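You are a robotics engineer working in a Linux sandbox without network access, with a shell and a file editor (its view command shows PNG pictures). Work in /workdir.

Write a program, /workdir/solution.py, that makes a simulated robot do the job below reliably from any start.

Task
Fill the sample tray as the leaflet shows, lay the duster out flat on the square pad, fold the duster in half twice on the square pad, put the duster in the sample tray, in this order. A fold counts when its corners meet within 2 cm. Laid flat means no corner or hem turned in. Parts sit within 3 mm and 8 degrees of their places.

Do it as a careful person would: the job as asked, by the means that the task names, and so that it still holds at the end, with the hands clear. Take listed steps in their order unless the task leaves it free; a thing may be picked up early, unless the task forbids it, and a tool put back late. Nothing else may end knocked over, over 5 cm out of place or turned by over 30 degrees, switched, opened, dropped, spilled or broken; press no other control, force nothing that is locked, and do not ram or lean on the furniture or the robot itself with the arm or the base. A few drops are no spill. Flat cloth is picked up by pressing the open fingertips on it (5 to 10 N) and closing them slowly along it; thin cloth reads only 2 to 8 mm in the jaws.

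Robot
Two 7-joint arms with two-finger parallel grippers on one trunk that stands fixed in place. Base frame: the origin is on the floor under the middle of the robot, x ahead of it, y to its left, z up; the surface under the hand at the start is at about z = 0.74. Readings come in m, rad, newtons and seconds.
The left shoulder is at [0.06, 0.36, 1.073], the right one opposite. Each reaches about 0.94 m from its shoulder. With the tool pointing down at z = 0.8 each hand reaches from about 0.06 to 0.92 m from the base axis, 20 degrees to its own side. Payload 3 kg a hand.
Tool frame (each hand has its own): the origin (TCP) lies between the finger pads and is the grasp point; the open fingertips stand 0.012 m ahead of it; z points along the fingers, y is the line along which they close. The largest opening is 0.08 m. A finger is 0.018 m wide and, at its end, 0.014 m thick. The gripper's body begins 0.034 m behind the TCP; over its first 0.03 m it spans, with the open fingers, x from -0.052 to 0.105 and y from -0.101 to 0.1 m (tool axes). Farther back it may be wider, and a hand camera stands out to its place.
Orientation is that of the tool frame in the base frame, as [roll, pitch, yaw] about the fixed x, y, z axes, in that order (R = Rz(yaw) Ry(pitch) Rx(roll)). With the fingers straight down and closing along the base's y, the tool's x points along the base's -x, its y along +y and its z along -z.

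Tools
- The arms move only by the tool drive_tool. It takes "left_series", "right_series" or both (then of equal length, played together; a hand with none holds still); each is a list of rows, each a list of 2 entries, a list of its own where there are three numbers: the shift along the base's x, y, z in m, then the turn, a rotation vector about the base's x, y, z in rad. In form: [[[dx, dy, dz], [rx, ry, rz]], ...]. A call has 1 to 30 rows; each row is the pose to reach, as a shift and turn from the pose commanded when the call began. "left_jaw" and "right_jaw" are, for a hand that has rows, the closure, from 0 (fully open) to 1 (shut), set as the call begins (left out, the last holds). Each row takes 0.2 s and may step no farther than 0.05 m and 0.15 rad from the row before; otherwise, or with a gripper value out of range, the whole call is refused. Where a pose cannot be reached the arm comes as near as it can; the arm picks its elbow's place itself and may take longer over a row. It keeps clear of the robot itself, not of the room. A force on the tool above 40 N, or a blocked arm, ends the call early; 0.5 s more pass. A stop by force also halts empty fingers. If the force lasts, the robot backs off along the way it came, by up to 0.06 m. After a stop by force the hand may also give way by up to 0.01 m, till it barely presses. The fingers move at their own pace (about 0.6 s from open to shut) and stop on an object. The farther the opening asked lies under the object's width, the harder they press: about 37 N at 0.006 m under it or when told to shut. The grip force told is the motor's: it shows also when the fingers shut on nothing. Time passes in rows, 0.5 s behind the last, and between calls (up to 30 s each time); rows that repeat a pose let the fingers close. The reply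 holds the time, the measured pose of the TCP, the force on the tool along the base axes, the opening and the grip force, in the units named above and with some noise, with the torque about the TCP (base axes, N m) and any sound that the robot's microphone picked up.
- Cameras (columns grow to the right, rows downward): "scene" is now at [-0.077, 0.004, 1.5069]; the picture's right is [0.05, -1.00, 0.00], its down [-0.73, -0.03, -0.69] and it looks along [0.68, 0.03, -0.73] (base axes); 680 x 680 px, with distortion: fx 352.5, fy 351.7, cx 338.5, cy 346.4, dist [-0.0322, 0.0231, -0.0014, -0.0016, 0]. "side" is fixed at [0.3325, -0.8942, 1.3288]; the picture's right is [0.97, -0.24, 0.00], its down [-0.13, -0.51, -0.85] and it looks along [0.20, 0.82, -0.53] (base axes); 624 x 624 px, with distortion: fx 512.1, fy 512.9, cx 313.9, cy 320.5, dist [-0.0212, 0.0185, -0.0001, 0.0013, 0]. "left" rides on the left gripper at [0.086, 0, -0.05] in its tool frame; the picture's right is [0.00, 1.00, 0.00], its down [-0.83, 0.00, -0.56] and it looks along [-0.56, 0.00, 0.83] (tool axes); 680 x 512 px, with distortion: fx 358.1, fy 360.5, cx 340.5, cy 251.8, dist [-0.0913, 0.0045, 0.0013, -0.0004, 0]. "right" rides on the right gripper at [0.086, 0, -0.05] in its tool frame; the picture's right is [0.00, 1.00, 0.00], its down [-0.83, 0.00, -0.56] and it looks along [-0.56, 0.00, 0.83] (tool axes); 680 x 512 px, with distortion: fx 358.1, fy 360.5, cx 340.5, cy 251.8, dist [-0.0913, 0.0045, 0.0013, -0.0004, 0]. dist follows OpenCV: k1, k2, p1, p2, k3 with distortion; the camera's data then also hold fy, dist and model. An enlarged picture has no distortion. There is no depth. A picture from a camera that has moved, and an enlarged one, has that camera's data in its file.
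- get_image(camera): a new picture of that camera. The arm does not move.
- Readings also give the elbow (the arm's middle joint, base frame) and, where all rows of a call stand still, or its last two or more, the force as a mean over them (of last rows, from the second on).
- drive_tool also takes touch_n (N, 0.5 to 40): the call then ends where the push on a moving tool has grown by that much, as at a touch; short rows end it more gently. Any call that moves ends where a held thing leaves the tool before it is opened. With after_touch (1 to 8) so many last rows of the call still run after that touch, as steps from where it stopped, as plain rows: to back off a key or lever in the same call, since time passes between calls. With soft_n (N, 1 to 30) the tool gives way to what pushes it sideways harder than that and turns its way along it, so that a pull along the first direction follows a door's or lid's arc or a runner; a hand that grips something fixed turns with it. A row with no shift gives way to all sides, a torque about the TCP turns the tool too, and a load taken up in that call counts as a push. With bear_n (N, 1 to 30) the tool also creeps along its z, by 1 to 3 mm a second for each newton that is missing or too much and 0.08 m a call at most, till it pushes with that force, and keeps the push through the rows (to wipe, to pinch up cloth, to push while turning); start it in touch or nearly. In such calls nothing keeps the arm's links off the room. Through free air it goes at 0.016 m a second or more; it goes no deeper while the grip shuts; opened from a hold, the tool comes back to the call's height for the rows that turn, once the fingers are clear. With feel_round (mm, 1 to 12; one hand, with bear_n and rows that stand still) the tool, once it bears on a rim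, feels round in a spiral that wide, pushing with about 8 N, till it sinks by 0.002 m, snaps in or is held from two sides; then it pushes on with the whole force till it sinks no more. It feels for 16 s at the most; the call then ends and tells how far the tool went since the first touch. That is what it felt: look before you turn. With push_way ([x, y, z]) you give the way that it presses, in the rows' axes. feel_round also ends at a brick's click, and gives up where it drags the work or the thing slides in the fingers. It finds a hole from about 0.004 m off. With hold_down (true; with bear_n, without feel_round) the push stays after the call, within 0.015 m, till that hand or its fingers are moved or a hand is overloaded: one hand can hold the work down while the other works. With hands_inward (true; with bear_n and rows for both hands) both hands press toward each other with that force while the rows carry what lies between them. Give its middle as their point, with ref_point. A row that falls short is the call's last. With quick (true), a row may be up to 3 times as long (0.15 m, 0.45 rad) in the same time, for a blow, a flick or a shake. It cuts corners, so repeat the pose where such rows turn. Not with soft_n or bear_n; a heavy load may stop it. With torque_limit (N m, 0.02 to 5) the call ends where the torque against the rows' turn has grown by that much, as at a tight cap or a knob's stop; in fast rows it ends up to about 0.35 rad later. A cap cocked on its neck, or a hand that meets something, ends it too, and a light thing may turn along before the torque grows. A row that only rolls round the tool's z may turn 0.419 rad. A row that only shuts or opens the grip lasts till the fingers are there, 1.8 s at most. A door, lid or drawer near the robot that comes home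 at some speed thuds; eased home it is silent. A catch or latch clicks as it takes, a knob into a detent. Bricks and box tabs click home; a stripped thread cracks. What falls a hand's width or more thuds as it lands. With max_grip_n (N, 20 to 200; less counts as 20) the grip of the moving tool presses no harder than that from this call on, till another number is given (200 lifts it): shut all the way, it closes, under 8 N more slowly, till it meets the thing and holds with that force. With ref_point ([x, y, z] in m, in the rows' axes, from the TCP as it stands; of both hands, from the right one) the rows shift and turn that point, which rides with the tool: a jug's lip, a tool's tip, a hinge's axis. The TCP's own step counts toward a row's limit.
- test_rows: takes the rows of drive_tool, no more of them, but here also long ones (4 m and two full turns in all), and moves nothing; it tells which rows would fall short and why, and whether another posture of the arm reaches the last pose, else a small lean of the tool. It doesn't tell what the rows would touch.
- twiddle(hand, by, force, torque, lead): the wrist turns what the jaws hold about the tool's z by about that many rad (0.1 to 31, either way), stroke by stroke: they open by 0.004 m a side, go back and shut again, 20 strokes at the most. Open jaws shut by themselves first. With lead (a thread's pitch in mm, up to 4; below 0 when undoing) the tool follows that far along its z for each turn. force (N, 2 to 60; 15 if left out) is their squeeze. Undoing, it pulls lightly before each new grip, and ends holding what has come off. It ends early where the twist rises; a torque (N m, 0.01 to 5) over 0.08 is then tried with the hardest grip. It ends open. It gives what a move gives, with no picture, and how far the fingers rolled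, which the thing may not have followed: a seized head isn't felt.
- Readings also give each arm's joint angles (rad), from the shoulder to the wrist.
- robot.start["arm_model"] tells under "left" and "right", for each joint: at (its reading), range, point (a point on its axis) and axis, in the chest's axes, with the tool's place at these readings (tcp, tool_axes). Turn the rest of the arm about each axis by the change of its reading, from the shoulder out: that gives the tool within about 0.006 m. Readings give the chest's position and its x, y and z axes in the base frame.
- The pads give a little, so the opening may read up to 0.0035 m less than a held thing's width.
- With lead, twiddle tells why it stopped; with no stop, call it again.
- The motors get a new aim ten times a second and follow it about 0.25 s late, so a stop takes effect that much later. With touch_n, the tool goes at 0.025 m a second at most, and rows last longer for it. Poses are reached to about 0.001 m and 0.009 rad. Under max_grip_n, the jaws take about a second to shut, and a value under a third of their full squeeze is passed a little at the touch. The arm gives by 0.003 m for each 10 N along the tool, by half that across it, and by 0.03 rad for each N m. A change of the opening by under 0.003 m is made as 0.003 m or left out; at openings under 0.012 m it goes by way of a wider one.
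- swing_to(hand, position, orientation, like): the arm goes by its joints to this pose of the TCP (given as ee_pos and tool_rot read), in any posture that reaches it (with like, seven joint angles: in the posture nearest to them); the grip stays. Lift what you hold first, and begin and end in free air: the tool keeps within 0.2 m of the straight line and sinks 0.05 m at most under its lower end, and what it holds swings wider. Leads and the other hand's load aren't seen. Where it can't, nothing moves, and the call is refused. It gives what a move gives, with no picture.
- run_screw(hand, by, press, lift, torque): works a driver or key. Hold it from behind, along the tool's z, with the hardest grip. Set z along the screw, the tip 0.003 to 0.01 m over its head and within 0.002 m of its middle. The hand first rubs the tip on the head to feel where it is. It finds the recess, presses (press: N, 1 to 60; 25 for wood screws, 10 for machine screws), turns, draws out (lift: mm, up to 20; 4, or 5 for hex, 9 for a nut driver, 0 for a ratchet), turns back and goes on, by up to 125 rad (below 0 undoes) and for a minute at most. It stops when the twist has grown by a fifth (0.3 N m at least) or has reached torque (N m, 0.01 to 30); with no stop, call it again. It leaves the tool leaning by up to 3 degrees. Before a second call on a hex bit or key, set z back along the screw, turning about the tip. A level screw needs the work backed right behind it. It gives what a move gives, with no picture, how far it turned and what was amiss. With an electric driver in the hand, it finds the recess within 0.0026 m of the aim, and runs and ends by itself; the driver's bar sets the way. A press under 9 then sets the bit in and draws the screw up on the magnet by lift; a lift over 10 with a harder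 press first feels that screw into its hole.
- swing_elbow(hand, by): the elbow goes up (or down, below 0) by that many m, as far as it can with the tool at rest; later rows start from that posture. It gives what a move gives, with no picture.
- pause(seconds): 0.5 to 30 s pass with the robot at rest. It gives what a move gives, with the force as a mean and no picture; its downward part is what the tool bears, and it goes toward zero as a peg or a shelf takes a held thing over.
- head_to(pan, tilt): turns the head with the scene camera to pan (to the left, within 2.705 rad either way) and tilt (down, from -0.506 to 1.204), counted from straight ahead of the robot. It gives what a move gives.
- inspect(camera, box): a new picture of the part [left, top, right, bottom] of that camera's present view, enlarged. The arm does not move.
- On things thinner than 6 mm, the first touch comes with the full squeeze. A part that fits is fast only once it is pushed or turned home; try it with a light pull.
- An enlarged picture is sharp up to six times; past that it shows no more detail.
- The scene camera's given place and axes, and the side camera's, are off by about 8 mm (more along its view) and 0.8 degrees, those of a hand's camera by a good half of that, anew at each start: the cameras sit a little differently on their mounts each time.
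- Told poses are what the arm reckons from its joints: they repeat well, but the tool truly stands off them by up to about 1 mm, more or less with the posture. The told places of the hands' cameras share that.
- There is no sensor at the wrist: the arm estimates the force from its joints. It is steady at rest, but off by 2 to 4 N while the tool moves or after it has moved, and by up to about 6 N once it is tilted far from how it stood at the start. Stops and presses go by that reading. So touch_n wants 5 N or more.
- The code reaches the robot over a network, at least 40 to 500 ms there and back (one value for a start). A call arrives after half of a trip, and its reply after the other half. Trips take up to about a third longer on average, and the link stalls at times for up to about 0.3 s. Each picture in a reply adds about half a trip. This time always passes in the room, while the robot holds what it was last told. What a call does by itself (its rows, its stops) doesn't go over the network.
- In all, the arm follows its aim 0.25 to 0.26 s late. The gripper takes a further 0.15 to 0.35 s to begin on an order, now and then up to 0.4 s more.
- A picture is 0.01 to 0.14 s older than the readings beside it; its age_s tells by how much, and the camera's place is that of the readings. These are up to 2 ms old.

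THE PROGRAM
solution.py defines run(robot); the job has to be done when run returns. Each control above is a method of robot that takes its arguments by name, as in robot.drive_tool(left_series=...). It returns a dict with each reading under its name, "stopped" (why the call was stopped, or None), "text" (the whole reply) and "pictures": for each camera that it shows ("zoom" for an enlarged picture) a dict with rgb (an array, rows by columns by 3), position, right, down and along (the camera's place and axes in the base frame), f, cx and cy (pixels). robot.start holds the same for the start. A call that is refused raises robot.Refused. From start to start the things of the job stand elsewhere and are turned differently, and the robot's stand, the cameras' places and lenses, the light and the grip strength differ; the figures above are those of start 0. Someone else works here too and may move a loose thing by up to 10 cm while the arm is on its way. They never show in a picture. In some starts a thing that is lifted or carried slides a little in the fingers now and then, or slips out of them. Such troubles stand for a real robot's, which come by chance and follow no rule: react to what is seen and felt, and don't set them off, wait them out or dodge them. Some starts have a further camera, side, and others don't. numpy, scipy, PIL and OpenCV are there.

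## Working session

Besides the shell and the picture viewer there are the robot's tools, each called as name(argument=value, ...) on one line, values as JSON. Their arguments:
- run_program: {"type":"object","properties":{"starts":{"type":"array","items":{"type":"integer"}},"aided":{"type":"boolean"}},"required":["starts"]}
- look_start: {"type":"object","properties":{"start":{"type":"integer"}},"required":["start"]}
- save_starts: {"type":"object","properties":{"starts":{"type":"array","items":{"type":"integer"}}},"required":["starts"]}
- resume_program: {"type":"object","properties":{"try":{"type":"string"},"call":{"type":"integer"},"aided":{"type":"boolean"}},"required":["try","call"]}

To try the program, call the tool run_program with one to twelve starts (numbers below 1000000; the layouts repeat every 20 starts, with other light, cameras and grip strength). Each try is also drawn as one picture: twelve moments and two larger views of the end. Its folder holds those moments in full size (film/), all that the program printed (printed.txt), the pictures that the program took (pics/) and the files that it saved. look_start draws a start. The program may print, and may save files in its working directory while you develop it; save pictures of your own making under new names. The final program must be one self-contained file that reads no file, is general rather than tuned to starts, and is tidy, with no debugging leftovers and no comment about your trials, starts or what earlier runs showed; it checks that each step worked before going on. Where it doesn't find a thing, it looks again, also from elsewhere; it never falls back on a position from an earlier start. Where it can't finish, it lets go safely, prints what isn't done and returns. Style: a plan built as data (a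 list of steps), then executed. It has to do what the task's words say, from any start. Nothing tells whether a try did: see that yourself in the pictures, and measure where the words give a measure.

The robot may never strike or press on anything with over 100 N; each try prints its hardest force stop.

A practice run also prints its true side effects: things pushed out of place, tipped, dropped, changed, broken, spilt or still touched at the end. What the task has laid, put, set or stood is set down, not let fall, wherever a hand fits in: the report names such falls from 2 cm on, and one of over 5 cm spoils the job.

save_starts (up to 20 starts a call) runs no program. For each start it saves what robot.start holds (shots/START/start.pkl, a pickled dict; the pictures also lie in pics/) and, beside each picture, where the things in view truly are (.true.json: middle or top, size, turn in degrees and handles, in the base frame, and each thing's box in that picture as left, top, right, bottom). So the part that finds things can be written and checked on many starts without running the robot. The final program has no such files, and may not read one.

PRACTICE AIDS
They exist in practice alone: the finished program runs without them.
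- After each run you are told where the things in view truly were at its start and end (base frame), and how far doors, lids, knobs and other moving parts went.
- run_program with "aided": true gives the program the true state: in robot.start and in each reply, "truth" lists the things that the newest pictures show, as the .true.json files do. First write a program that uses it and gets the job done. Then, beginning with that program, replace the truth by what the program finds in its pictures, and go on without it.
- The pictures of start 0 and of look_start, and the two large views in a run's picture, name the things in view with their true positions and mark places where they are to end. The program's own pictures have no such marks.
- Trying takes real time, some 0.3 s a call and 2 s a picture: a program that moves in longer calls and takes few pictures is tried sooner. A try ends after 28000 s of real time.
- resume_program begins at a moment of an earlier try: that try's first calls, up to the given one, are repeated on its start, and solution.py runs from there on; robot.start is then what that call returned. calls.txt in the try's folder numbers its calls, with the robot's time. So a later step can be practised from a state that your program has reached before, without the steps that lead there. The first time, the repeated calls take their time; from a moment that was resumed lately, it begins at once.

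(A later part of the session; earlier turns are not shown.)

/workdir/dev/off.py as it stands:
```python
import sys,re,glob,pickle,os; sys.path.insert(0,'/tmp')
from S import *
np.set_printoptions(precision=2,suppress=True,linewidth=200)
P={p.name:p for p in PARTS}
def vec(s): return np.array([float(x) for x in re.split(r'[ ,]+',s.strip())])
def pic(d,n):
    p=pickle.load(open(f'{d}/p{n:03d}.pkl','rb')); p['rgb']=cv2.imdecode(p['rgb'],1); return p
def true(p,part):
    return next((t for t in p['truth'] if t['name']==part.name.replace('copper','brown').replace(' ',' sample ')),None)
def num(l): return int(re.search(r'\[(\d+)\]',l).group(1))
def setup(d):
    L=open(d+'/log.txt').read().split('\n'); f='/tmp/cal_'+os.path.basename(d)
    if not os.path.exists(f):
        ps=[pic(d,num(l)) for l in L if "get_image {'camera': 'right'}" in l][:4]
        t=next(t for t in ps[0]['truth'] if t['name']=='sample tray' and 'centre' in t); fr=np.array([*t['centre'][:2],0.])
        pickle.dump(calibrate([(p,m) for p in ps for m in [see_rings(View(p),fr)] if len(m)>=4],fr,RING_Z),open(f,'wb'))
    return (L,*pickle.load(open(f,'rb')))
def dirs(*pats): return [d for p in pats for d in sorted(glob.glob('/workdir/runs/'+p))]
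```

```bash
cd /workdir; cat src/a_base.py; cat src/d_survey.py
```

```text
"""Fill the sample tray, lay the duster flat, fold it twice and put it in the tray."""
from collections import Counter, namedtuple
from functools import partial
from itertools import product

import cv2
import numpy as np
from scipy import ndimage, optimize
from scipy.spatial.transform import Rotation

HANDS = ("left", "right")
SHOULDER = {"left": np.array([0.06, 0.36, 1.073]), "right": np.array([0.06, -0.36, 1.073])}
OUTWARD = {"left": 1, "right": -1}
MAX_OPENING = 0.08
FINGERTIP = 0.012
CAMERA_MOUNT = np.array([0.086, 0.0, -0.05])
CAMERA_TILT = np.arctan2(0.563, 0.8265)
FINGERS_DOWN = Rotation.from_matrix(np.diag([-1.0, 1.0, -1.0]))
UP = np.array([0.0, 0.0, 1.0])
TABLE_Z = 0.74


class Trouble(Exception):
    """A step did not work out."""


# ---------------------------------------------------------------- geometry

def unit(v):
    v = np.asarray(v, float)
    return v / max(np.linalg.norm(v), 1e-12)


def heading(angle):
    return np.array([np.cos(angle), np.sin(angle)])


def bearing(v):
    return float(np.arctan2(v[1], v[0]))


def normal(v):
    return np.array([-v[1], v[0]])


def distance(a, b):
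    return float(np.linalg.norm(np.asarray(a) - np.asarray(b)))


def nearest_angle(angle, to, period=2 * np.pi):
    return (angle - to + period / 2) % period - period / 2 + to


def at_height(xy, z):
    xy = np.asarray(xy, float)[..., :2]
    return np.concatenate([xy, np.broadcast_to(z, xy.shape[:-1])[..., None]], -1)


def placed(points, frame):
    """Points of a thing's own frame in the base frame; frame is (x, y, yaw)."""
    c, s = np.cos(frame[2]), np.sin(frame[2])
    return np.asarray(points, float) @ np.array([[c, s], [-s, c]]) + np.asarray(frame[:2])


def within(frame, points):
    """Points of the base frame in a thing's own frame."""
    return placed(np.asarray(points)[..., :2] - frame[:2], (0, 0, -frame[2]))


class Pose(namedtuple("Pose", "position yaw lean")):
    """A tool pose: yaw 0 has the camera toward the robot, lean is the way the wrist is tipped (rad)."""

    def __new__(cls, position, yaw=0.0, lean=(0.0, 0.0)):
        return super().__new__(cls, np.array(position, float), float(yaw), np.array(lean, float))

    @property
    def rotation(self):
        tip = Rotation.from_rotvec([-self.lean[1], self.lean[0], 0.0])
        return tip * Rotation.from_euler("z", self.yaw) * FINGERS_DOWN

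    def at(self, position):
        return Pose(position, self.yaw, self.lean)

    def shifted(self, shift):
        return self.at(self.position + shift)

    def level(self, z):
        return self.at(at_height(self.position, z))

    def toward(self, other, part):
        return Pose(*(a + (b - a) * part for a, b in zip(self, other)))


def easy_yaw(hand, position):
    """The yaw in the middle of the wrist's range at this place."""
    return bearing(np.asarray(position)[:2] - SHOULDER[hand][:2]) - OUTWARD[hand] * np.pi / 4


def arm_span(hand, pose):
    """How far the wrist's middle stands from the shoulder."""
    tilt = np.linalg.norm(pose.lean)
    axis = np.array([*(pose.lean * np.sinc(tilt / np.pi)), np.cos(tilt)])
    flange = pose.position + 0.207 * axis - SHOULDER[hand]
    along = flange @ axis
    return float(np.hypot(np.linalg.norm(flange - along * axis) - 0.088, along))


def in_reach(hand, pose):
    return 0.215 < arm_span(hand, pose) < 0.704 and abs(pose.yaw - easy_yaw(hand, pose.position)) < 2.65


def eased(hand, pose, axis=None, most=0.8):
    """The pose, leaned as little as it takes to come within reach (only along axis, if given), or None."""
    way = unit(SHOULDER[hand][:2] - pose.position[:2]) if axis is None else axis
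    leaned = (Pose(pose.position, pose.yaw, pose.lean + way * amount * sign)
              for amount in np.arange(0, most + 0.01, 0.02) for sign in (1, -1))
    return next((option for option in leaned if in_reach(hand, option)), None)


def in_steps(stations, step, turn):
    """Stations (each with a pose for every moving hand), with others put between them to keep the steps small."""
    rows = stations[:1]
    for goals in stations[1:]:
        legs = list(zip(rows[-1], goals))
        count = max(1, *(int(np.ceil(max(distance(a.position, b.position) / step,
                                         np.hypot(a.yaw - b.yaw, distance(a.lean, b.lean)) / turn))) for a, b in legs))
        rows += [[a.toward(b, (i + 1) / count) for a, b in legs] for i in range(count)]
    return rows


def looking_pose(target, height, yaw=0.0, slant=0.0):
    """The pose from which a hand's camera looks at target, slant rad off the vertical."""
    pose = Pose(target, yaw, heading(yaw) * (CAMERA_TILT - slant))
    along = pose.rotation.apply([-np.sin(CAMERA_TILT), 0.0, np.cos(CAMERA_TILT)])
    return pose.shifted(-along * height - pose.rotation.apply(CAMERA_MOUNT))


# ---------------------------------------------------------------- pictures

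class View:
    """A picture with its camera; error is the mount's shift and turn in the camera's own axes."""

    def __init__(self, picture, error=np.zeros(6)):
        self.picture = picture
        self.rgb = picture["rgb"]
        axes = np.column_stack([picture["right"], picture["down"], picture["along"]])
        self.position = np.asarray(picture["position"]) + axes @ error[:3]
        self.axes = axes @ Rotation.from_rotvec(error[3:]).as_matrix()
        self.focus = np.array([picture["f"], picture.get("fy", picture["f"])])
        self.middle = np.array([picture["cx"], picture["cy"]])
        self.dist = np.asarray(picture.get("dist", np.zeros(5)), float)
        self.size = np.array(self.rgb.shape[1::-1])

    def _distort(self, q):
        k1, k2, p1, p2, k3 = self.dist
        x, y = q[..., 0], q[..., 1]
        r2 = np.minimum(x * x + y * y, 3.0)
        gain = 1 + r2 * (k1 + r2 * (k2 + r2 * k3))
        return np.stack([x * gain + 2 * p1 * x * y + p2 * (r2 + 2 * x * x),
                         y * gain + 2 * p2 * x * y + p1 * (r2 + 2 * y * y)], -1)

    def project(self, points):
        local = (np.asarray(points, float) - self.position) @ self.axes
        return self._distort(local[..., :2] / np.maximum(local[..., 2:], 1e-4)) * self.focus + self.middle

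    def on_plane(self, pixels, z):
        seen = (np.asarray(pixels, float) - self.middle) / self.focus
        q = seen.copy()
        for _ in range(12):
            q += seen - self._distort(q)
        rays = at_height(q, 1.0) @ self.axes.T
        return self.position[:2] + rays[..., :2] * ((z - self.position[2]) / rays[..., 2:])

    def shows(self, points, margin=2):
        pixels = self.project(points)
        return np.all((pixels >= margin) & (pixels <= self.size - 1 - margin), -1)

    def sample(self, points, image=None):
        """The picture's values at a grid (rows, columns, 3) of points."""
        pixels = self.project(points).clip(-9, 4000).astype(np.float32)
        image = self.rgb.astype(np.float32) if image is None else image
        return cv2.remap(image, pixels[..., 0], pixels[..., 1], cv2.INTER_LINEAR, borderMode=cv2.BORDER_REPLICATE)


class Grid:
    """A map of a level plane: rows run along x, columns along y."""

    def __init__(self, middle, half, cell):
        self.cell = cell
        self.origin = np.asarray(middle, float)[:2] - half
        self.shape = tuple(np.round(2 * np.broadcast_to(half, 2) / cell).astype(int) + 1)

    def points(self, z):
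        return at_height(self.place(np.moveaxis(np.indices(self.shape), 0, -1)), z)

    def place(self, index):
        return self.origin + np.asarray(index) * self.cell

    def index(self, xy):
        return (np.asarray(xy)[..., :2] - self.origin) / self.cell


# ---------------------------------------------------------------- the robot

class Body:
    """The robot's controls in terms of poses, with its newest readings."""

    def __init__(self, robot):
        self.robot = robot
        self.readings = dict(robot.start)
        self.pictures = dict(robot.start["pictures"])
        self.camera_error = {camera: np.zeros(6) for camera in HANDS + ("scene",)}

    def call(self, control, **arguments):
        try:
            reply = getattr(self.robot, control)(**arguments)
        except self.robot.Refused as refusal:
            raise Trouble(f"{control} was refused: {refusal}") from refusal
        self.readings.update(reply)
        return reply

    def pose(self, hand):
        position = self.readings[hand + "_ee_pos"]
        rotation = Rotation.from_euler("xyz", self.readings[hand + "_tool_rot"])
        wrist = -rotation.apply(UP)
        lean = unit(wrist[:2]) * np.arccos(np.clip(wrist[2], -1, 1))
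        twist = Pose(position, 0.0, lean).rotation.inv() * rotation
        return Pose(position, nearest_angle(-twist.as_rotvec()[2], easy_yaw(hand, position)), lean)

    def opening(self, hand):
        return self.readings[hand + "_opening"]

    def joints(self, hand):
        return list(self.readings[hand + "_joint angles"])

    def drive(self, routes, step=0.045, opening=None, settle=0, **options):
        """Take each hand through its list of poses, leaned where the reach asks for it; tells whether it got there."""
        hands = list(routes)
        start = [self.pose(hand) for hand in hands]
        rows = [[eased(hand, pose) or pose for hand, pose in zip(hands, row)]
                for row in in_steps([start, *zip(*routes.values())], step, 0.12)[1:]]
        rows = in_steps([start] + rows + rows[-1:] * settle, 0.049, 0.128)
        for first in range(0, len(rows) - 1, 30):
            part, arguments = rows[first + 1:first + 31], dict(options)
            for hand, origin, poses in zip(hands, rows[first], zip(*part)):
                arguments[hand + "_series"] = [[(pose.position - origin.position).tolist(),
                                                (pose.rotation * origin.rotation.inv()).as_rotvec().tolist()]
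                                               for pose in poses]
                if opening is not None and first == 0:
                    arguments[hand + "_jaw"] = 1 - opening / MAX_OPENING
            stopped = self.call("drive_tool", **arguments)["stopped"]
            if stopped or any(distance(self.pose(hand).position, goal.position) > 0.012
                              for hand, goal in zip(hands, part[-1])):
                return False
        return True

    def move(self, hand, *poses, **options):
        return self.drive({hand: poses}, **options)

    def stay(self, hands, rows=1, opening=None, shift=(0.0, 0.0, 0.0), **options):
        """Stand still, after a small shift at most, while the fingers move or the tool bears down."""
        for hand in hands:
            options[hand + "_series"] = [[[float(v) for v in shift], [0.0] * 3]] * rows
            if opening is not None:
                options[hand + "_jaw"] = 1 - opening / MAX_OPENING
        return self.call("drive_tool", **options)

    def view(self, camera):
        self.pictures[camera] = self.call("get_image", camera=camera)["pictures"][camera]
        return View(self.pictures[camera], self.camera_error[camera])

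    def camera(self, camera):
        """The camera as it stands now, with its last picture."""
        picture = dict(self.pictures[camera])
        if camera in HANDS:
            pose = self.pose(camera)
            sine, cosine = np.sin(CAMERA_TILT), np.cos(CAMERA_TILT)
            right, down, along = pose.rotation.apply([[0, 1, 0], [-cosine, 0, -sine], [-sine, 0, cosine]])
            picture.update(position=pose.position + pose.rotation.apply(CAMERA_MOUNT),
                           right=right, down=down, along=along)
        return View(picture, self.camera_error[camera])

    def close_up(self, camera, point, radius):
        """An enlarged picture of what lies within radius of point."""
        now = self.camera(camera)
        zoom = np.clip(now.size[1] * distance(point, now.position) / (2 * radius * now.focus[0]), 1.05, 5.9)
        half = now.size / zoom / 2
        middle = np.clip(now.project(point), half, now.size - half)
        box = [int(v) for v in np.concatenate([middle - half, middle + half])]
        return View(self.call("inspect", camera=camera, box=box)["pictures"]["zoom"], self.camera_error[camera])


# ---------------------------------------------------------------- getting one's bearings

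class Job:
    """The robot and what it has found out so far."""

    def __init__(self, robot):
        self.body = Body(robot)
        self.tray = self.pad = self.leaflet = self.duster = self.held = None
        self.loose, self.rest_joints = {}, {}
        self.seated = set()


def rise(job, hands, z):
    """Lift those of the hands that are under z straight up."""
    low = {hand: [job.body.pose(hand).level(z)] for hand in hands if job.body.pose(hand).position[2] < z - 0.005}
    if low:
        job.body.drive(low)


def resting_pose(hand):
    position = [0.38, OUTWARD[hand] * 0.60, 1.03]
    return Pose(position, -OUTWARD[hand] * 0.7)


def park(job, *hands):
    """Take hands to their resting poses, each arm in the posture it first had there."""
    body = job.body
    away = [hand for hand in hands if distance(body.pose(hand).position, resting_pose(hand).position) > 0.02]
    if away:
        rise(job, away, 0.87)
        body.drive({hand: [resting_pose(hand)] for hand in away}, opening=MAX_OPENING)
    for hand in hands:
        pose, joints = resting_pose(hand), job.rest_joints.setdefault(hand, body.joints(hand))
        if distance(body.joints(hand), joints) > 0.2:
            body.call("swing_to", hand=hand, position=pose.position.tolist(),
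                      orientation=pose.rotation.as_euler("xyz").tolist(), like=joints)


def unwind(job, slack):
    """Park the arms whose joints have crept round, as they do when a hand goes in circles."""
    park(job, *(hand for hand in HANDS if abs(job.body.joints(hand)[2]) > slack))


def look_from(job, hand, pose):
    if not job.body.move(hand, pose, opening=MAX_OPENING):
        raise Trouble(f"the {hand} camera cannot get to its viewpoint")
    return job.body.view(hand)


def find_furniture(job):
    """Find the tray, the pad and the leaflet roughly, with the head's camera."""
    park(job, *HANDS)
    for pan, tilt in ((0.0, 0.87), (-0.3, 0.8), (0.3, 0.8), (0.0, 1.0)):
        job.body.call("head_to", pan=pan, tilt=tilt)
        view = job.body.view("scene")
        found = spot_tray(view), spot_pad(view), spot_leaflet(view)
        if all(frame is not None for frame in found):
            job.tray, job.pad, job.leaflet = found
            return
    raise Trouble("the tray, the pad and the leaflet are not all in sight")


def sight_marks(job, hand, see, frame, z, viewpoints):
    """Look at a thing from several sides, which tells both its frame and how the hand's camera sits."""
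    sightings = []
    for target, height, yaw, slant in viewpoints:
        view = look_from(job, hand, looking_pose(at_height(placed(target, frame), z), height, yaw, slant))
        marks = see(view, frame)
        if len(marks) >= 4:
            sightings.append((view.picture, marks))
    fit = calibrate(sightings, frame, z) if len(sightings) >= 3 else None
    if fit is None:
        raise Trouble(f"the views of the {hand} camera do not agree")
    job.body.camera_error[hand] = fit[0]
    return fit[1]


def measure_pad(job):
    park(job, "right")
    job.pad = sight_marks(job, "left", see_pad_edges, job.pad, PAD_Z, (
        ((0.0, 0.12), 0.38, 0.9, 0.15), ((0.05, 0.0), 0.38, 0.0, 0.15),
        ((-0.08, -0.03), 0.36, -1.5, 0.15), ((0.10, -0.03), 0.36, -1.5, 0.15)))


def measure_tray(job):
    park(job, "left")
    job.tray = sight_marks(job, "right", see_rings, job.tray, RING_Z, (
        ((-0.105, 0.0), 0.25, -1.1, 0.2), ((-0.09, 0.06), 0.22, 0.0, 0.25), ((-0.09, -0.07), 0.22, 0.0, 0.25),
        ((-0.09, 0.0), 0.22, 1.5, 0.25)))


def follow_tray(job):
    """Measure the tray again by its rings, in case it has moved; gives the view."""
    for yaw in (0.0, 0.8, -0.8):
        rise(job, ["right"], TABLE_Z + 0.12)
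        view = look_from(job, "right", looking_pose(at_height(placed((-0.1, 0.0), job.tray), RING_Z), 0.26, yaw, 0.3))
        frame = match_holes(view, job.tray, NEAR_HALF)
        found = {part: find_circle(view, placed(part.hole, frame), RING_Z, part.kind.ring, 0.005, NEAR_HALF)
                 for part in (PARTS if frame is not None else ())}
        rings = {part: place for part, (place, votes) in found.items() if votes > 0.75}
        if len(rings) >= 7:
            def misfit(tray):
                return np.concatenate([placed(part.hole, tray) - place for part, place in rings.items()])

            job.tray = optimize.least_squares(misfit, frame, loss="cauchy", f_scale=0.0005, x_scale=0.001).x
            print('  NOTE tray', job.tray, [(round(1000 * distance(p, placed(k.hole, job.tray)), 1), round(v, 2)) for k, (p, v) in found.items()])
            return view
    find_furniture(job)
    raise Trouble("the tray was not where it had been")


def measure_leaflet(job):
    """Look at the leaflet's lower edge, which the hand has to keep clear of."""
    for half, height in ((0.05, 0.34), (0.14, 0.38)):
        view = look_from(job, "right", looking_pose(at_height(job.leaflet, TABLE_Z), height, 0.0, 0.5))
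        frame = spot_leaflet(view, job.leaflet, half, high=0.4)
        if frame is not None:
            job.leaflet = frame
            return
    raise Trouble("the leaflet is not where it was")
```

```bash
cd /workdir/runs; for d in 063_start*; do echo "== $d"; grep -E "NOTE (round|trail)|TRUE|Laying" $d/log.txt 2>/dev/null| cut -c1-120 | head -60 | grep -vE "TRUE +open" | awk '{print}' | cut -c1-100 | head -24; done | head -150; ls 063_start65 | head -30
```

```text
== 063_start65
  NOTE trail 0.229
  NOTE trail 0.341
  NOTE round B 0.38
Laying the duster slipped
  NOTE trail 0.284
  NOTE round C 0.3
  TRUE taut open 0.13 top 1.062 z [322, 226, 235, 143] d [254, 123, 239, 224, 366, 130] h356 [[0.5, 
  TRUE s24 open 0.19 top 1.063 z [323, 194, 249, 136] d [250, 102, 224, 216, 307, 127] h298 [[0.5, 0
  TRUE s17 open 0.16 top 1.063 z [323, 188, 255, 134] d [226, 88, 199, 208, 247, 119] h237 [[0.5, 0.
  TRUE bounced open 0.16 top 1.063 z [323, 186, 251, 130] d [228, 86, 203, 208, 245, 130] h234 [[0.5
  TRUE landed open 0.29 top 0.774 z [33, 3, 1, 25] d [246, 90, 216, 117, 330, 130] h328 [[0.5, 0.065
  NOTE trail 0.22
  NOTE trail 0.3
  NOTE round B 0.325
  TRUE taut open 0.24 top 1.06 z [162, 307, 159, 318] d [203, 223, 248, 257, 74, 343] h343 [[0.477, 
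  TRUE s24 open 0.21 top 1.059 z [123, 307, 132, 318] d [210, 218, 236, 254, 34, 257] h257 [[0.528, 
  TRUE s17 open 0.17 top 1.06 z [112, 308, 125, 319] d [212, 214, 221, 241, 32, 187] h187 [[0.54, 0.
  TRUE bounced open 0.2 top 1.06 z [115, 308, 133, 319] d [212, 217, 220, 243, 44, 186] h186 [[0.558
  TRUE landed open 0.35 top 0.77 z [3, 18, 3, 28] d [147, 181, 162, 199, 40, 340] h340 [[0.557, 0.24
== 063_start69
  NOTE trail 0.258
  NOTE round C 0.291
  TRUE taut open 0.22 top 1.066 z [136, 320, 205, 264] d [256, 254, 151, 222, 96, 363] h358 [[0.48, 
  TRUE s24 open 0.18 top 1.066 z [104, 320, 190, 271] d [260, 238, 144, 239, 102, 320] h316 [[0.51, 
  TRUE s17 open 0.18 top 1.065 z [97, 321, 187, 277] d [251, 206, 140, 235, 101, 258] h254 [[0.539, 
  TRUE bounced open 0.19 top 1.065 z [98, 321, 192, 279] d [251, 208, 145, 237, 105, 260] h256 [[0.5
  TRUE landed open 0.33 top 0.775 z [3, 30, 3, 1] d [184, 207, 141, 156, 23, 310] h308 [[0.562, 0.09
  NOTE trail 0.252
  NOTE round A 0.283
  TRUE taut open 0.19 top 1.069 z [136, 323, 188, 304] d [255, 228, 160, 199, 66, 281] h280 [[0.505,
  TRUE s24 open 0.19 top 1.068 z [117, 323, 166, 295] d [260, 224, 152, 197, 53, 242] h240 [[0.52, 0
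  TRUE s17 open 0.17 top 1.069 z [105, 323, 155, 291] d [252, 208, 145, 194, 58, 175] h172 [[0.533, 
  TRUE bounced open 0.17 top 1.069 z [104, 324, 154, 292] d [253, 210, 146, 196, 58, 174] h171 [[0.5
  TRUE landed open 0.3 top 0.778 z [3, 33, 3, 16] d [186, 180, 104, 114, 46, 281] h280 [[0.557, 0.11
  NOTE trail 0.304
  NOTE round B 0.35
  TRUE taut open 0.15 top 1.061 z [301, 170, 321, 185] d [231, 236, 247, 205, 372, 37] h371 [[0.51, 
  TRUE s24 open 0.18 top 1.062 z [303, 129, 322, 139] d [235, 223, 236, 207, 263, 79] h262 [[0.511, 
  TRUE s17 open 0.15 top 1.061 z [302, 121, 321, 127] d [224, 213, 224, 200, 192, 87] h191 [[0.51, 0
  TRUE bounced open 0.15 top 1.061 z [303, 120, 321, 126] d [224, 215, 226, 202, 193, 89] h192 [[0.5
  TRUE landed open 0.35 top 0.772 z [13, 3, 32, 12] d [222, 155, 232, 206, 368, 99] h367 [[0.591, 0.
== 063_start78
  NOTE trail 0.248
  NOTE round A 0.23
  TRUE taut open 0.18 top 1.066 z [161, 322, 133, 302] d [259, 209, 213, 143, 126, 202] h202 [[0.582
  TRUE s24 open 0.18 top 1.066 z [163, 321, 135, 312] d [260, 210, 217, 152, 122, 203] h206 [[0.576,
  TRUE s17 open 0.21 top 1.066 z [152, 323, 129, 294] d [244, 205, 222, 150, 139, 170] h174 [[0.573,
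  TRUE bounced open 0.21 top 1.066 z [152, 323, 129, 292] d [245, 206, 223, 147, 138, 178] h176 [[0.
  TRUE landed open 0.3 top 0.784 z [3, 30, 6, 38] d [209, 77, 163, 49, 163, 194] h208 [[0.556, 0.307
  NOTE trail 0.25
  NOTE round B 0.249
  TRUE taut open 0.15 top 1.075 z [202, 328, 132, 267] d [248, 226, 215, 107, 130, 286] h279 [[0.595
  TRUE s24 open 0.14 top 1.075 z [197, 329, 127, 266] d [248, 229, 214, 109, 131, 278] h271 [[0.597,
  TRUE s17 open 0.15 top 1.074 z [184, 328, 113, 270] d [224, 227, 204, 115, 129, 210] h202 [[0.602,
  TRUE bounced open 0.15 top 1.074 z [181, 328, 113, 270] d [230, 227, 202, 114, 132, 209] h201 [[0.
  TRUE landed open 0.34 top 0.785 z [3, 39, 8, 5] d [228, 157, 180, 58, 126, 284] h282 [[0.606, 0.30
Laying the pinch did not take the cloth
  NOTE trail 0.247
  NOTE round C 0.241
  TRUE taut open 0.16 top 1.071 z [209, 319, 129, 273] d [250, 236, 227, 127, 132, 317] h313 [[0.622
  TRUE s24 open 0.16 top 1.071 z [209, 319, 128, 273] d [249, 237, 226, 128, 133, 316] h312 [[0.624,
  TRUE s17 open 0.17 top 1.072 z [195, 318, 114, 278] d [233, 235, 212, 119, 137, 250] h247 [[0.626,
  TRUE bounced open 0.18 top 1.072 z [196, 318, 112, 278] d [231, 234, 215, 118, 138, 248] h245 [[0.
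  TRUE landed open 0.29 top 0.781 z [22, 29, 6, 5] d [244, 145, 157, 136, 145, 300] h299 [[0.663, 0.
== 063_start82
  NOTE trail 0.263
  NOTE round A 0.298
  TRUE taut open 0.18 top 1.063 z [320, 184, 271, 146] d [262, 119, 190, 236, 304, 88] h300 [[0.551,
  TRUE s24 open 0.2 top 1.063 z [319, 159, 271, 129] d [262, 118, 183, 229, 243, 96] h238 [[0.55, 0.
  TRUE s17 open 0.17 top 1.063 z [320, 150, 270, 122] d [243, 120, 168, 223, 174, 93] h173 [[0.551, 
  TRUE bounced open 0.18 top 1.062 z [320, 150, 271, 120] d [242, 121, 170, 222, 170, 91] h172 [[0.5
  TRUE landed open 0.28 top 0.773 z [29, 3, 1, 4] d [236, 47, 133, 160, 281, 94] h280 [[0.55, 0.019,
  NOTE trail 0.287
  NOTE round A 0.3
  TRUE taut open 0.14 top 1.064 z [311, 197, 265, 148] d [261, 135, 208, 242, 353, 78] h350 [[0.55, 
  TRUE s24 open 0.17 top 1.063 z [311, 179, 264, 123] d [252, 115, 212, 236, 294, 109] h290 [[0.55, 
  TRUE s17 open 0.17 top 1.064 z [311, 181, 264, 111] d [229, 112, 200, 226, 229, 142] h224 [[0.549,
  TRUE bounced open 0.17 top 1.064 z [311, 182, 265, 112] d [229, 113, 204, 226, 233, 146] h228 [[0.
  TRUE landed open 0.31 top 0.773 z [20, 3, 1, 4] d [258, 149, 192, 167, 351, 156] h350 [[0.549, 0.0
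  NOTE trail 0.31
  NOTE round C 0.354
Laying the duster slipped
== 063_start84
  NOTE trail 0.203
  NOTE trail 0.317
  NOTE round A 0.351
  TRUE taut open 0.17 top 1.06 z [158, 312, 156, 320] d [224, 240, 249, 261, 31, 367] h367 [[0.578, 
  TRUE s24 open 0.25 top 1.06 z [115, 313, 121, 320] d [229, 246, 242, 259, 40, 257] h257 [[0.532, 0
  TRUE s17 open 0.24 top 1.061 z [105, 313, 112, 321] d [229, 239, 238, 254, 37, 186] h186 [[0.514, 
  TRUE bounced open 0.25 top 1.061 z [107, 313, 113, 321] d [229, 239, 237, 253, 35, 186] h186 [[0.5
  TRUE landed open 0.3 top 0.771 z [3, 22, 3, 31] d [188, 220, 186, 215, 34, 363] h363 [[0.495, 0.14
  NOTE trail 0.302
  NOTE round A 0.333
  TRUE taut open 0.16 top 1.059 z [243, 312, 165, 319] d [230, 206, 260, 162, 114, 354] h354 [[0.541
  TRUE s24 open 0.19 top 1.059 z [118, 313, 120, 318] d [234, 218, 255, 243, 43, 261] h261 [[0.55, 0
  TRUE s17 open 0.17 top 1.059 z [111, 313, 107, 319] d [231, 218, 243, 231, 45, 190] h190 [[0.534, 
  TRUE bounced open 0.18 top 1.06 z [114, 314, 107, 319] d [232, 219, 245, 229, 52, 190] h190 [[0.52
  TRUE landed open 0.32 top 0.769 z [3, 23, 3, 29] d [214, 155, 204, 160, 60, 350] h350 [[0.519, 0.1
== 063_start86
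  NOTE trail 0.265
  NOTE round A 0.28
  TRUE taut open 0.2 top 1.065 z [319, 197, 267, 310] d [256, 95, 216, 77, 291, 187] h287 [[0.501, 0
  TRUE s24 open 0.19 top 1.065 z [319, 177, 266, 298] d [260, 99, 198, 69, 266, 195] h261 [[0.501, 0
  TRUE s17 open 0.17 top 1.065 z [319, 167, 266, 287] d [237, 99, 130, 70, 196, 171] h189 [[0.501, 0
  TRUE bounced open 0.16 top 1.065 z [319, 163, 266, 97] d [243, 103, 196, 239, 195, 118] h188 [[0.5
  TRUE landed open 0.29 top 0.775 z [29, 3, 1, 3] d [241, 44, 138, 149, 285, 93] h284 [[0.5, 0.078, 
  NOTE trail 0.238
Laying the pinch did not take the cloth
  NOTE trail 0.228
  NOTE trail 0.311
  NOTE round B 0.35
  TRUE taut open 0.18 top 1.062 z [171, 316, 167, 307] d [216, 234, 240, 255, 22, 376] h376 [[0.505,
  TRUE s24 open 0.23 top 1.063 z [135, 317, 129, 308] d [209, 228, 226, 246, 54, 266] h266 [[0.534, 
  TRUE s17 open 0.21 top 1.062 z [124, 317, 121, 309] d [204, 217, 214, 233, 62, 194] h194 [[0.532, 
  TRUE bounced open 0.2 top 1.062 z [124, 317, 120, 309] d [204, 219, 214, 233, 57, 194] h194 [[0.53
== 063_start91
== 063_start96
  NOTE trail 0.258
  NOTE round A 0.307
  TRUE taut open 0.19 top 1.065 z [144, 291, 207, 261] d [241, 252, 140, 213, 80, 361] h359 [[0.518,
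  TRUE s24 open 0.21 top 1.065 z [104, 293, 175, 261] d [238, 246, 122, 221, 100, 301] h300 [[0.547,
  TRUE s17 open 0.19 top 1.065 z [96, 294, 171, 262] d [227, 220, 105, 205, 107, 233] h231 [[0.574, 
  TRUE bounced open 0.2 top 1.065 z [93, 296, 172, 266] d [233, 224, 108, 213, 111, 238] h236 [[0.57
  TRUE landed open 0.37 top 0.778 z [3, 3, 10, 2] d [187, 248, 89, 167, 107, 333] h333 [[0.605, 0.15
  NOTE trail 0.29
  NOTE round A 0.328
  TRUE taut open 0.16 top 1.063 z [157, 322, 179, 295] d [257, 245, 184, 201, 28, 343] h342 [[0.539,
  TRUE s24 open 0.2 top 1.063 z [126, 322, 139, 295] d [252, 243, 189, 203, 78, 257] h256 [[0.51, 0.
  TRUE s17 open 0.18 top 1.063 z [120, 322, 136, 295] d [239, 222, 188, 197, 122, 185] h183 [[0.494,
  TRUE bounced open 0.19 top 1.064 z [118, 321, 136, 295] d [238, 226, 190, 199, 129, 185] h183 [[0.
  TRUE landed open 0.34 top 0.775 z [14, 32, 3, 6] d [195, 191, 201, 168, 163, 339] h338 [[0.488, 0.
  NOTE trail 0.335
  NOTE round A 0.362
  TRUE taut open 0.15 top 1.058 z [309, 154, 312, 179] d [259, 240, 219, 251, 387, 30] h387 [[0.552,
  TRUE s24 open 0.24 top 1.058 z [310, 114, 312, 135] d [245, 232, 216, 233, 263, 27] h263 [[0.552, 
  TRUE s17 open 0.19 top 1.058 z [310, 109, 312, 124] d [230, 222, 213, 219, 195, 25] h195 [[0.551, 
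  TRUE bounced open 0.18 top 1.058 z [310, 106, 312, 117] d [229, 225, 216, 220, 194, 22] h194 [[0.5
  TRUE landed open 0.29 top 0.77 z [20, 3, 22, 5] d [201, 186, 196, 201, 383, 26] h383 [[0.551, -0.0
calls.txt
film
film.png
joints.txt
log.txt
p003.pkl
p005.pkl
p007.pkl
p009.pkl
p011.pkl
p014.pkl
p016.pkl
p018.pkl
p020.pkl
p023.pkl
p025.pkl
p034.pkl
p038.pkl
p040.pkl
p049.pkl
p064.pkl
p066.pkl
p077.pkl
p089.pkl
p094.pkl
p095.pkl
p097.pkl
p106.pkl
p110.pkl
p112.pkl
```

```bash
cd /workdir/dev; cat bay.py; cat rel.py; cat f1.py; cd ../runs; for d in 062_start*; do grep -A40 "NOTE stow" $d/log.txt | grep -E "NOTE stow|TRUE|Could|STEP" | cut -c1-110 | awk -v d=$d '/NOTE stow/{print d, $0; n=0; next} n<5{print; n++}'; done
```

```text
from off import *
from zs import camerr
ims=[]
for d in dirs(*sys.argv[2:]):
    L=open(d+'/log.txt').read().split('\n'); st=0; got=[]
    for l in L:
        if l.startswith('STEP'):
            if got: ims.append(got[-1]); got=[]
            st='settle' in l
        m=re.match(r'  SHAPE \[(\d+)\]',l)
        if st and m: got.append((d,int(m[1])))
    if got: ims.append(got[-1])
out=[]
for d,n in ims:
    p=pic(d,n); v=View(p,camerr(d)['right']); c=np.array(next(t for t in p['truth'] if t['name']=='duster')['own_corners']); z=TRAY_FLOOR_Z+.012
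    s=duster_shape(v,c.mean(0)[:2],.3,z); g=Grid(s.frame,.13,.001); im=np.ascontiguousarray(v.sample(g.points(z)).astype(np.uint8)[...,::-1])
    for q in s.points[::2]: cv2.circle(im,tuple(int(x) for x in g.index(q)[::-1]),0,(0,255,0),1)
    for q in c: cv2.circle(im,tuple(int(x) for x in g.index(q)[::-1]),2,(255,0,0),1)
    im=np.ascontiguousarray(im[::-1,::-1]); cv2.putText(im,d[-2:]+':%d h%.0f'%(n,1000*max(distance(a[:2],b[:2]) for a in c for b in c)),(3,14),0,.5,(0,255,255),1); out.append(im)
cols=int(sys.argv[1]); out+=[out[0]*0]*(-len(out)%cols); cv2.imwrite('../view/a.png',np.vstack([np.hstack(out[i:i+cols]) for i in range(0,len(out),cols)]))
import sys,re,glob,os,numpy as np
# rel.py run...: corner offsets (mm) once folding starts. F flat, S strip (pair offsets), P packet (offsets from the mean); ABS=1 adds raw corners
for d in sys.argv[1:]:
  for d in sorted(glob.glob('/workdir/runs/'+d)):
    L=open(d+'/log.txt').read().split('\n'); on=any('NOTE variant' in l for l in L); prev=None; print('==',d.split('/')[-1],*[l[13:].split(' /')[0] for l in L if 'NOTE variant' in l])
    for l in L:
        if l.startswith('STEP'):
            if ('fold_once' in l or re.match(r'STEP fold the duster in half \d',l)) and prev: print('  flat',l.split()[-1],prev)
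            if 'STEP lay' in l: on=False
            on=on or 'fold' in l
        if on and ('TROUBLE' in l or 'Could not' in l or 'passed its limit' in l or 'Error' in l or 'AHEAD' in l or l.startswith('  NOTE')): print('  ',l.strip()[:70], 'STOP' if 'limit' in l else '')
        if l.strip().startswith('TRUE'):
            c=np.array(eval(l[l.index('[['):]))*1000; tag=l.split()[1] if l.split()[1]!='open' else ''
            if tag and os.environ.get('Q'): continue
            z=c[:,2]-740; D=np.linalg.norm(c[:,None]-c[None],axis=-1); H=np.linalg.norm(c[:,None,:2]-c[None,:,:2],axis=-1)
            if H.max()<120: s=f'P h{H.max():.0f} d{D.max():.0f} '+' '.join('(%d,%d,%d)'%(*(c[i,:2]-c[:,:2].mean(0)).round(),round(z[i])) for i in range(4))
            elif H.max()<320:
                j=1 if H[0,1]<H[0,3] else 3; k=4-j
                s='S '+' '.join('(%d,%d,z%d/%d)'%(*(c[a,:2]-c[b,:2]).round(),round(z[a]),round(z[b])) for a,b in ((0,j),(k,2)))+f' len {H[0,k]:.0f},{H[j,2]:.0f}'
            else: s='F sides '+' '.join('%.0f'%H[i,(i+1)%4] for i in range(4))+f' diag {H[0,2]:.0f} {H[1,3]:.0f} z '+' '.join('%.0f'%q for q in z)
            if os.environ.get('ABS'): s=s[:9 if s[0]=='P' else 1]+' '+' '.join('(%d,%d,%d)'%(*c[i,:2].round(),round(z[i])) for i in range(4))
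            prev=s
            if on: print('  ',tag,s)
# fold 1 details: per hand, mm. grip: TCP minus carried corner at press; est: seen minus true resting corner; then carried minus resting
from off import *
def corners(l): return np.array(eval(l[l.index('[['):]))*1000
def tcp(l,h): return vec(re.search(h+r'x\d+ \[([^\]]*)\]',l).group(1))*1000
f=lambda v:'('+','.join('%d'%round(x) for x in v)+')'
for d in dirs(*sys.argv[1:]):
    L=open(d+'/log.txt').read().split('\n')
    for i,l in enumerate(L):
        if not (re.match(r'STEP fold the duster in half \d',l) or l=='STEP fold_once'): continue
        j=next((k for k in range(i+1,len(L)) if L[k].startswith('STEP')),len(L)); S=L[i:j]
        if not any('TRUE swept' in s for s in S): continue
        c0=corners(next(s for s in L[i::-1] if 'TRUE' in s)); T={t:corners(next(s for s in S if 'TRUE '+t in s)) for t in ('pinched','ahead','opened','swept')}
        end=corners([s for s in S if 'TRUE  ' in s][0]); pr=next(s for s in S if 'bear_n' in s); rel=next(s for s in S if "_jaw': 0.625" in s); up=next(S[k-1] for k,s in enumerate(S) if 'TRUE pinched' in s)
        for h,H in (('R','right'),('L','left')):
            p=tcp(pr,h); a=np.argmin(np.linalg.norm(c0[:,:2]-p[:2],axis=1)); b=min((k for k in range(4) if k!=a),key=lambda k:abs(c0[k,1]-c0[a,1]))
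            seen=vec(re.findall(r'\[([^\]]*)\]',next(s for s in S if 'AHEAD '+H in s))[-1])*1000; r=tcp(rel,h); sg=np.array([1,1 if h=='R' else -1,1]); Z=[0,0,740]
            print(d[-2:],h,'z0 %d/%d'%(c0[a,2]-740,c0[b,2]-740),'grip',f((p-c0[a])[:2]*sg[:2]),'o',re.search(h+r'x.*?o=0.00(\d\d?)',up).group(1),'est',f((seen-T['ahead'][b,:2])*sg[:2]),'hand',f((r-T['opened'][b])[:2]*sg[:2]),
                  'opened',f((T['opened'][a]-T['opened'][b])*sg),'swept',f((T['swept'][a]-T['swept'][b])*sg),'END',f((end[a]-end[b])*sg),'z%d'%(end[a,2]-740),'rest moved',f((end[b]-T['ahead'][b])[:2]*sg[:2]))
062_start65   NOTE stow mid
  TRUE pinched open 0.23 top 0.776 z [11, 13, 11, 11] d [12, 21, 16, 4, 15, 8] h21 [[0.605, 0.31, 0.751], [0.5
  TRUE carried open 0.25 top 0.778 z [13, 17, 17, 15] d [28, 28, 10, 8, 10, 20] h28 [[0.585, -0.103, 0.753], [
STEP settle the duster in the tray 267
  TRUE  open 0.26 top 0.775 z [13, 17, 18, 15] d [27, 29, 11, 8, 10, 19] h29 [[0.585, -0.103, 0.753], [0.586, 
  TRUE  open 0.26 top 0.775 z [12, 15, 16, 14] d [28, 28, 11, 9, 9, 19] h28 [[0.585, -0.102, 0.752], [0.586, -
062_start69   NOTE stow high
062_start70   NOTE stow mid
  TRUE pinched open 0.22 top 0.779 z [5, 13, 9, 7] d [16, 4, 14, 2, 16, 15] h15 [[0.606, 0.255, 0.745], [0.604
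  TRUE carried open 0.22 top 0.782 z [8, 17, 13, 10] d [15, 5, 13, 2, 13, 14] h13 [[0.581, -0.175, 0.748], [0.
STEP settle the duster in the tray 172
  TRUE  open 0.24 top 0.769 z [8, 17, 13, 9] d [15, 5, 14, 1, 13, 15] h13 [[0.581, -0.175, 0.748], [0.577, -0.
  TRUE  open 0.24 top 0.769 z [8, 16, 12, 9] d [14, 5, 13, 2, 13, 14] h13 [[0.582, -0.175, 0.748], [0.577, -0.
062_start81   NOTE stow mid
  TRUE pinched open 0.22 top 0.775 z [3, 8, 12, 6] d [15, 17, 13, 10, 10, 11] h17 [[0.647, 0.338, 0.743], [0.6
  TRUE carried open 0.25 top 0.778 z [6, 10, 16, 9] d [37, 23, 9, 18, 18, 19] h37 [[0.621, -0.043, 0.746], [0.
STEP settle the duster in the tray 158
  TRUE  open 0.26 top 0.775 z [6, 9, 16, 9] d [36, 24, 9, 17, 17, 19] h36 [[0.621, -0.043, 0.746], [0.63, -0.0
  TRUE  open 0.26 top 0.774 z [6, 9, 15, 9] d [36, 23, 9, 18, 17, 19] h36 [[0.621, -0.043, 0.746], [0.63, -0.0
062_start82   NOTE stow high
  TRUE pinched open 0.24 top 0.769 z [7, 15, 20, 7] d [11, 7, 15, 6, 15, 13] h11 [[0.686, 0.255, 0.747], [0.68
  TRUE carried open 0.23 top 0.783 z [11, 19, 22, 12] d [12, 10, 19, 6, 19, 15] h16 [[0.671, -0.151, 0.751], [
STEP settle the duster in the tray 393
  TRUE  open 0.25 top 0.775 z [10, 19, 21, 9] d [13, 10, 20, 4, 21, 14] h18 [[0.674, -0.149, 0.75], [0.676, -0
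  TRUE  open 0.25 top 0.774 z [9, 16, 17, 8] d [10, 9, 18, 3, 19, 11] h17 [[0.675, -0.149, 0.749], [0.68, -0.1
062_start84   NOTE stow high
  TRUE pinched open 0.23 top 0.771 z [12, 3, 12, 14] d [10, 11, 8, 5, 6, 13] h8 [[0.713, 0.205, 0.752], [0.716
  TRUE carried open 0.25 top 0.78 z [16, 7, 10, 18] d [11, 27, 20, 5, 22, 16] h26 [[0.706, -0.183, 0.756], [0.
STEP settle the duster in the tray 255
  TRUE  open 0.26 top 0.778 z [16, 6, 9, 18] d [12, 28, 22, 5, 23, 16] h28 [[0.706, -0.183, 0.756], [0.707, -0
  TRUE  open 0.26 top 0.777 z [15, 6, 9, 16] d [11, 27, 20, 4, 22, 14] h27 [[0.707, -0.182, 0.755], [0.707, -0
062_start87   NOTE stow high
  TRUE pinched open 0.23 top 0.771 z [5, 6, 5, 10] d [5, 11, 5, 9, 9, 10] h11 [[0.761, 0.253, 0.745], [0.766, 
  TRUE carried open 0.21 top 0.777 z [7, 8, 6, 11] d [7, 13, 11, 6, 7, 5] h13 [[0.778, -0.166, 0.747], [0.783,
STEP settle the duster in the tray 175
  TRUE  open 0.23 top 0.771 z [7, 8, 6, 11] d [5, 15, 11, 8, 11, 7] h15 [[0.779, -0.166, 0.747], [0.783, -0.16
  TRUE  open 0.23 top 0.77 z [6, 6, 6, 8] d [6, 13, 10, 8, 10, 6] h13 [[0.779, -0.165, 0.746], [0.784, -0.168,
062_start87   NOTE stow mid
  TRUE pinched open 0.22 top 0.773 z [10, 3, 15, 6] d [21, 33, 25, 10, 15, 11] h30 [[0.79, 0.264, 0.75], [0.77
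  TRUE carried open 0.22 top 0.786 z [14, 7, 19, 11] d [20, 37, 27, 8, 20, 13] h36 [[0.76, -0.158, 0.754], [0.
062_start91   NOTE stow high
  TRUE pinched open 0.24 top 0.776 z [8, 15, 6, 3] d [17, 33, 20, 38, 21, 46] h45 [[0.715, 0.114, 0.748], [0.7
  TRUE carried open 0.21 top 0.784 z [11, 18, 7, 6] d [16, 28, 17, 32, 17, 38] h36 [[0.718, -0.327, 0.751], [0
STEP settle the duster in the tray 316
  TRUE  open 0.23 top 0.777 z [11, 18, 8, 6] d [16, 27, 18, 34, 18, 39] h37 [[0.718, -0.324, 0.751], [0.708, -
  TRUE  open 0.24 top 0.776 z [6, 15, 7, 6] d [15, 24, 16, 34, 18, 36] h35 [[0.717, -0.324, 0.746], [0.71, -0.
062_start93   NOTE stow high
  TRUE pinched open 0.23 top 0.773 z [3, 15, 11, 3] d [17, 5, 8, 13, 14, 13] h13 [[0.719, 0.357, 0.743], [0.72
  TRUE carried open 0.2 top 0.779 z [6, 16, 13, 6] d [19, 5, 7, 14, 15, 10] h16 [[0.726, -0.064, 0.746], [0.74
STEP settle the duster in the tray 159
  TRUE  open 0.22 top 0.776 z [6, 16, 13, 6] d [19, 4, 7, 14, 16, 10] h16 [[0.726, -0.064, 0.746], [0.74, -0.0
  TRUE  open 0.22 top 0.774 z [6, 13, 11, 6] d [20, 6, 5, 14, 14, 8] h19 [[0.726, -0.064, 0.746], [0.743, -0.0
062_start93   NOTE stow mid
  TRUE pinched open 0.22 top 0.78 z [12, 3, 14, 16] d [11, 14, 13, 5, 10, 16] h13 [[0.71, 0.361, 0.752], [0.71
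  TRUE carried open 0.22 top 0.779 z [15, 6, 18, 21] d [10, 21, 15, 11, 18, 20] h18 [[0.728, -0.057, 0.755], [
STEP settle the duster in the tray 337
  TRUE  open 0.25 top 0.771 z [15, 6, 17, 21] d [10, 20, 15, 10, 17, 19] h17 [[0.728, -0.057, 0.755], [0.733, 
  TRUE  open 0.25 top 0.771 z [15, 6, 15, 19] d [10, 18, 15, 9, 17, 17] h17 [[0.729, -0.057, 0.755], [0.733, -
062_start96   NOTE stow mid
  TRUE pinched open 0.23 top 0.78 z [12, 10, 7, 5] d [14, 5, 5, 17, 12, 5] h15 [[0.692, 0.192, 0.752], [0.689,
  TRUE carried open 0.25 top 0.781 z [14, 14, 10, 10] d [26, 5, 13, 38, 25, 12] h38 [[0.684, -0.227, 0.754], [
STEP settle the duster in the tray 167
  TRUE  open 0.27 top 0.778 z [12, 13, 10, 10] d [28, 4, 12, 39, 27, 11] h39 [[0.686, -0.228, 0.752], [0.673, 
  TRUE  open 0.27 top 0.778 z [11, 11, 9, 9] d [27, 3, 12, 38, 26, 11] h38 [[0.686, -0.227, 0.751], [0.673, -0
```

```bash
cd /workdir; cat src/*.py > /tmp/S.py; cd dev; python bay.py 5 '062*'; python rel.py '062*' | grep -vE "^ +(before|pinched|opened|swept|held) " | cut -c1-120 | grep -v "NOTE trail"
```

```text
== 062_start65
  flat 198 F sides 261 263 268 260 diag 376 368 z 12 3 3 3
   [210] t=347.7 drive_tool {'bear_n': 7, 'right_jaw': 1.0, 'left_jaw': 1 STOP
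    S (4,4,z12/14) (1,3,z3/12) len 264,263
    P h18 d18 (4,1,11) (-2,-8,12) (-6,10,11) (2,-3,11)
   NOTE stow mid 
   carried P h28 d28 (3,9,13) (3,-19,17) (-6,8,17) (1,1,15)
    P h29 d29 (2,9,13) (4,-18,17) (-6,9,18) (0,1,15)
    P h28 d28 (2,10,12) (3,-18,15) (-6,8,16) (1,0,14)
== 062_start69
  flat 370 F sides 261 265 264 263 diag 378 366 z 3 6 8 5
    S (8,-2,z7/14) (-2,0,z3/8) len 263,261
    P h9 d22 (5,-4,23) (-2,2,14) (-1,1,4) (-3,0,3)
   NOTE stow high 
   if time.time()-_T0>CAP: raise SystemError('real time cap') 
   SystemError: real time cap 
== 062_start70
  flat 102 F sides 262 264 266 263 diag 370 376 z 11 7 9 3
    S (-1,0,z10/13) (3,2,z3/9) len 262,264
    P h14 d16 (2,-7,5) (-2,7,13) (-2,7,7) (2,-7,6)
   NOTE stow mid 
   carried P h13 d15 (2,-6,8) (-2,6,17) (0,6,13) (2,-6,10)
    P h13 d15 (2,-6,8) (-2,6,17) (0,6,13) (2,-6,9)
    P h13 d14 (2,-6,8) (-3,6,16) (-1,6,12) (1,-6,9)
== 062_start78
== 062_start81
  flat 91 F sides 264 256 266 262 diag 375 367 z 3 18 5 10
    S (-8,6,z3/6) (-2,4,z7/10) len 265,264
    P h15 d15 (-2,4,3) (-1,-8,9) (-2,7,12) (6,-3,7)
   NOTE stow mid 
   carried P h37 d37 (-4,17,6) (4,-19,10) (-4,2,16) (2,0,9)
    P h36 d36 (-4,16,6) (5,-19,9) (-4,2,16) (2,0,9)
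    P h36 d36 (-4,16,6) (5,-19,9) (-3,2,15) (3,0,9)
  flat 432 F sides 254 264 262 258 diag 369 365 z 8 4 9 7
   [445] t=965.3 drive_tool {'right_jaw': 1.0, 'left_jaw': 1.0} Lx3 [0.41 STOP
    S (3,3,z3/21) (-12,0,z4/3) len 259,261
   Could not fold the duster in half: the corners do not meet. 
== 062_start82
  flat 325 F sides 257 260 263 255 diag 372 360 z 11 10 10 16
    S (-2,0,z11/11) (-7,8,z10/4) len 256,264
    P h10 d15 (-1,3,6) (-5,-3,15) (1,-2,20) (4,2,7)
   NOTE stow high 
   carried P h16 d19 (-3,5,11) (-4,-4,19) (5,-8,22) (2,8,12)
    P h18 d21 (-4,6,10) (-2,-4,19) (7,-8,21) (0,6,9)
    P h17 d19 (-5,4,9) (0,-2,16) (6,-8,17) (-2,6,8)
== 062_start84
  flat 183 F sides 263 266 260 263 diag 373 371 z 3 3 13 10
    S (0,-2,z16/3) (-4,0,z9/10) len 263,265
    P h9 d12 (0,2,11) (2,2,3) (1,-6,11) (-3,2,14)
   NOTE stow high 
   carried P h26 d27 (-3,4,16) (-2,10,7) (9,-14,10) (-4,-1,18)
    P h28 d28 (-3,4,16) (-2,11,6) (10,-14,9) (-4,0,18)
    P h27 d27 (-3,4,15) (-3,10,6) (9,-14,9) (-4,0,16)
  flat 506 F sides 255 263 260 265 diag 374 364 z 14 8 7 3
   if time.time()-_T0>CAP: raise SystemError('real time cap') 
   SystemError: real time cap 
== 062_start86
== 062_start87
  flat 106 F sides 260 264 262 264 diag 366 377 z 11 7 3 8
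    S (-5,2,z8/8) (9,-2,z8/17) len 266,262
    P h12 d12 (-4,-4,4) (2,-6,4) (0,6,3) (0,3,9)
   NOTE stow high 
   carried P h13 d13 (-2,0,7) (2,-5,8) (-2,7,6) (2,-1,11)
    P h15 d15 (-2,-3,7) (2,-6,8) (-2,8,6) (4,0,11)
    P h13 d13 (-4,-2,6) (1,-5,6) (-1,8,6) (4,0,8)
  flat 355 F sides 261 261 252 265 diag 366 368 z 3 6 18 3
    S (13,-6,z16/3) (-6,1,z20/7) len 255,262
    P h28 d31 (6,0,10) (-12,6,3) (8,-13,17) (-2,6,5)
   NOTE stow mid 
   carried P h36 d37 (4,3,14) (-15,6,7) (15,-13,19) (-3,5,11)
   if time.time()-_T0>CAP: raise SystemError('real time cap') 
   SystemError: real time cap 
== 062_start91
  flat 244 F sides 256 260 261 260 diag 368 366 z 3 15 8 4
    S (3,6,z20/5) (5,-19,z5/7) len 236,261
    P h48 d49 (-5,13,7) (-20,10,15) (10,-1,6) (16,-21,3)
   NOTE stow high 
   carried P h36 d38 (-7,10,11) (-18,0,18) (8,2,7) (16,-12,6)
    P h37 d39 (-7,11,11) (-17,1,18) (8,2,8) (17,-13,6)
    P h35 d36 (-9,10,6) (-16,0,15) (7,1,7) (17,-12,6)
== 062_start93
  flat 91 F sides 266 264 257 264 diag 370 373 z 4 3 13 15
    S (-12,9,z3/3) (-1,-1,z3/7) len 265,256
    P h13 d18 (-8,5,3) (0,-4,17) (2,-1,11) (4,-1,3)
   NOTE stow high 
   carried P h16 d19 (-10,5,6) (4,-3,16) (2,0,13) (3,-1,6)
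    P h16 d19 (-10,5,6) (4,-3,16) (3,0,13) (3,-1,6)
    P h19 d20 (-11,4,6) (6,-4,13) (2,0,11) (2,-2,6)
  flat 269 F sides 261 260 260 263 diag 368 370 z 3 5 13 11
    S (-5,0,z13/3) (-3,-1,z9/9) len 262,261
    P h14 d16 (-2,2,12) (4,2,3) (3,-7,14) (-5,4,16)
   NOTE stow mid 
   carried P h18 d21 (0,6,15) (4,6,6) (2,-12,18) (-6,0,21)
    P h17 d20 (0,6,15) (4,5,6) (2,-11,17) (-6,0,21)
    P h17 d18 (0,6,15) (4,5,6) (3,-11,15) (-6,0,19)
== 062_start96
  flat 98 F sides 265 266 257 266 diag 373 373 z 6 6 8 15
    S (1,3,z3/12) (-2,6,z11/11) len 266,263
    P h16 d17 (3,-9,13) (0,3,10) (-1,-1,7) (-1,6,6)
   NOTE stow mid 
   carried P h38 d38 (10,-20,14) (-2,4,14) (-2,2,10) (-6,15,10)
    P h39 d39 (11,-21,12) (-2,4,13) (-3,2,10) (-6,14,10)
    P h38 d38 (11,-20,11) (-2,4,11) (-3,2,9) (-6,14,9)
  flat 507 F sides 257 261 261 262 diag 375 361 z 6 3 10 11
    S (-18,4,z6/3) (-23,0,z3/3) len 259,255
   if time.time()-_T0>CAP: raise SystemError('real time cap') 
   SystemError: real time cap 
```

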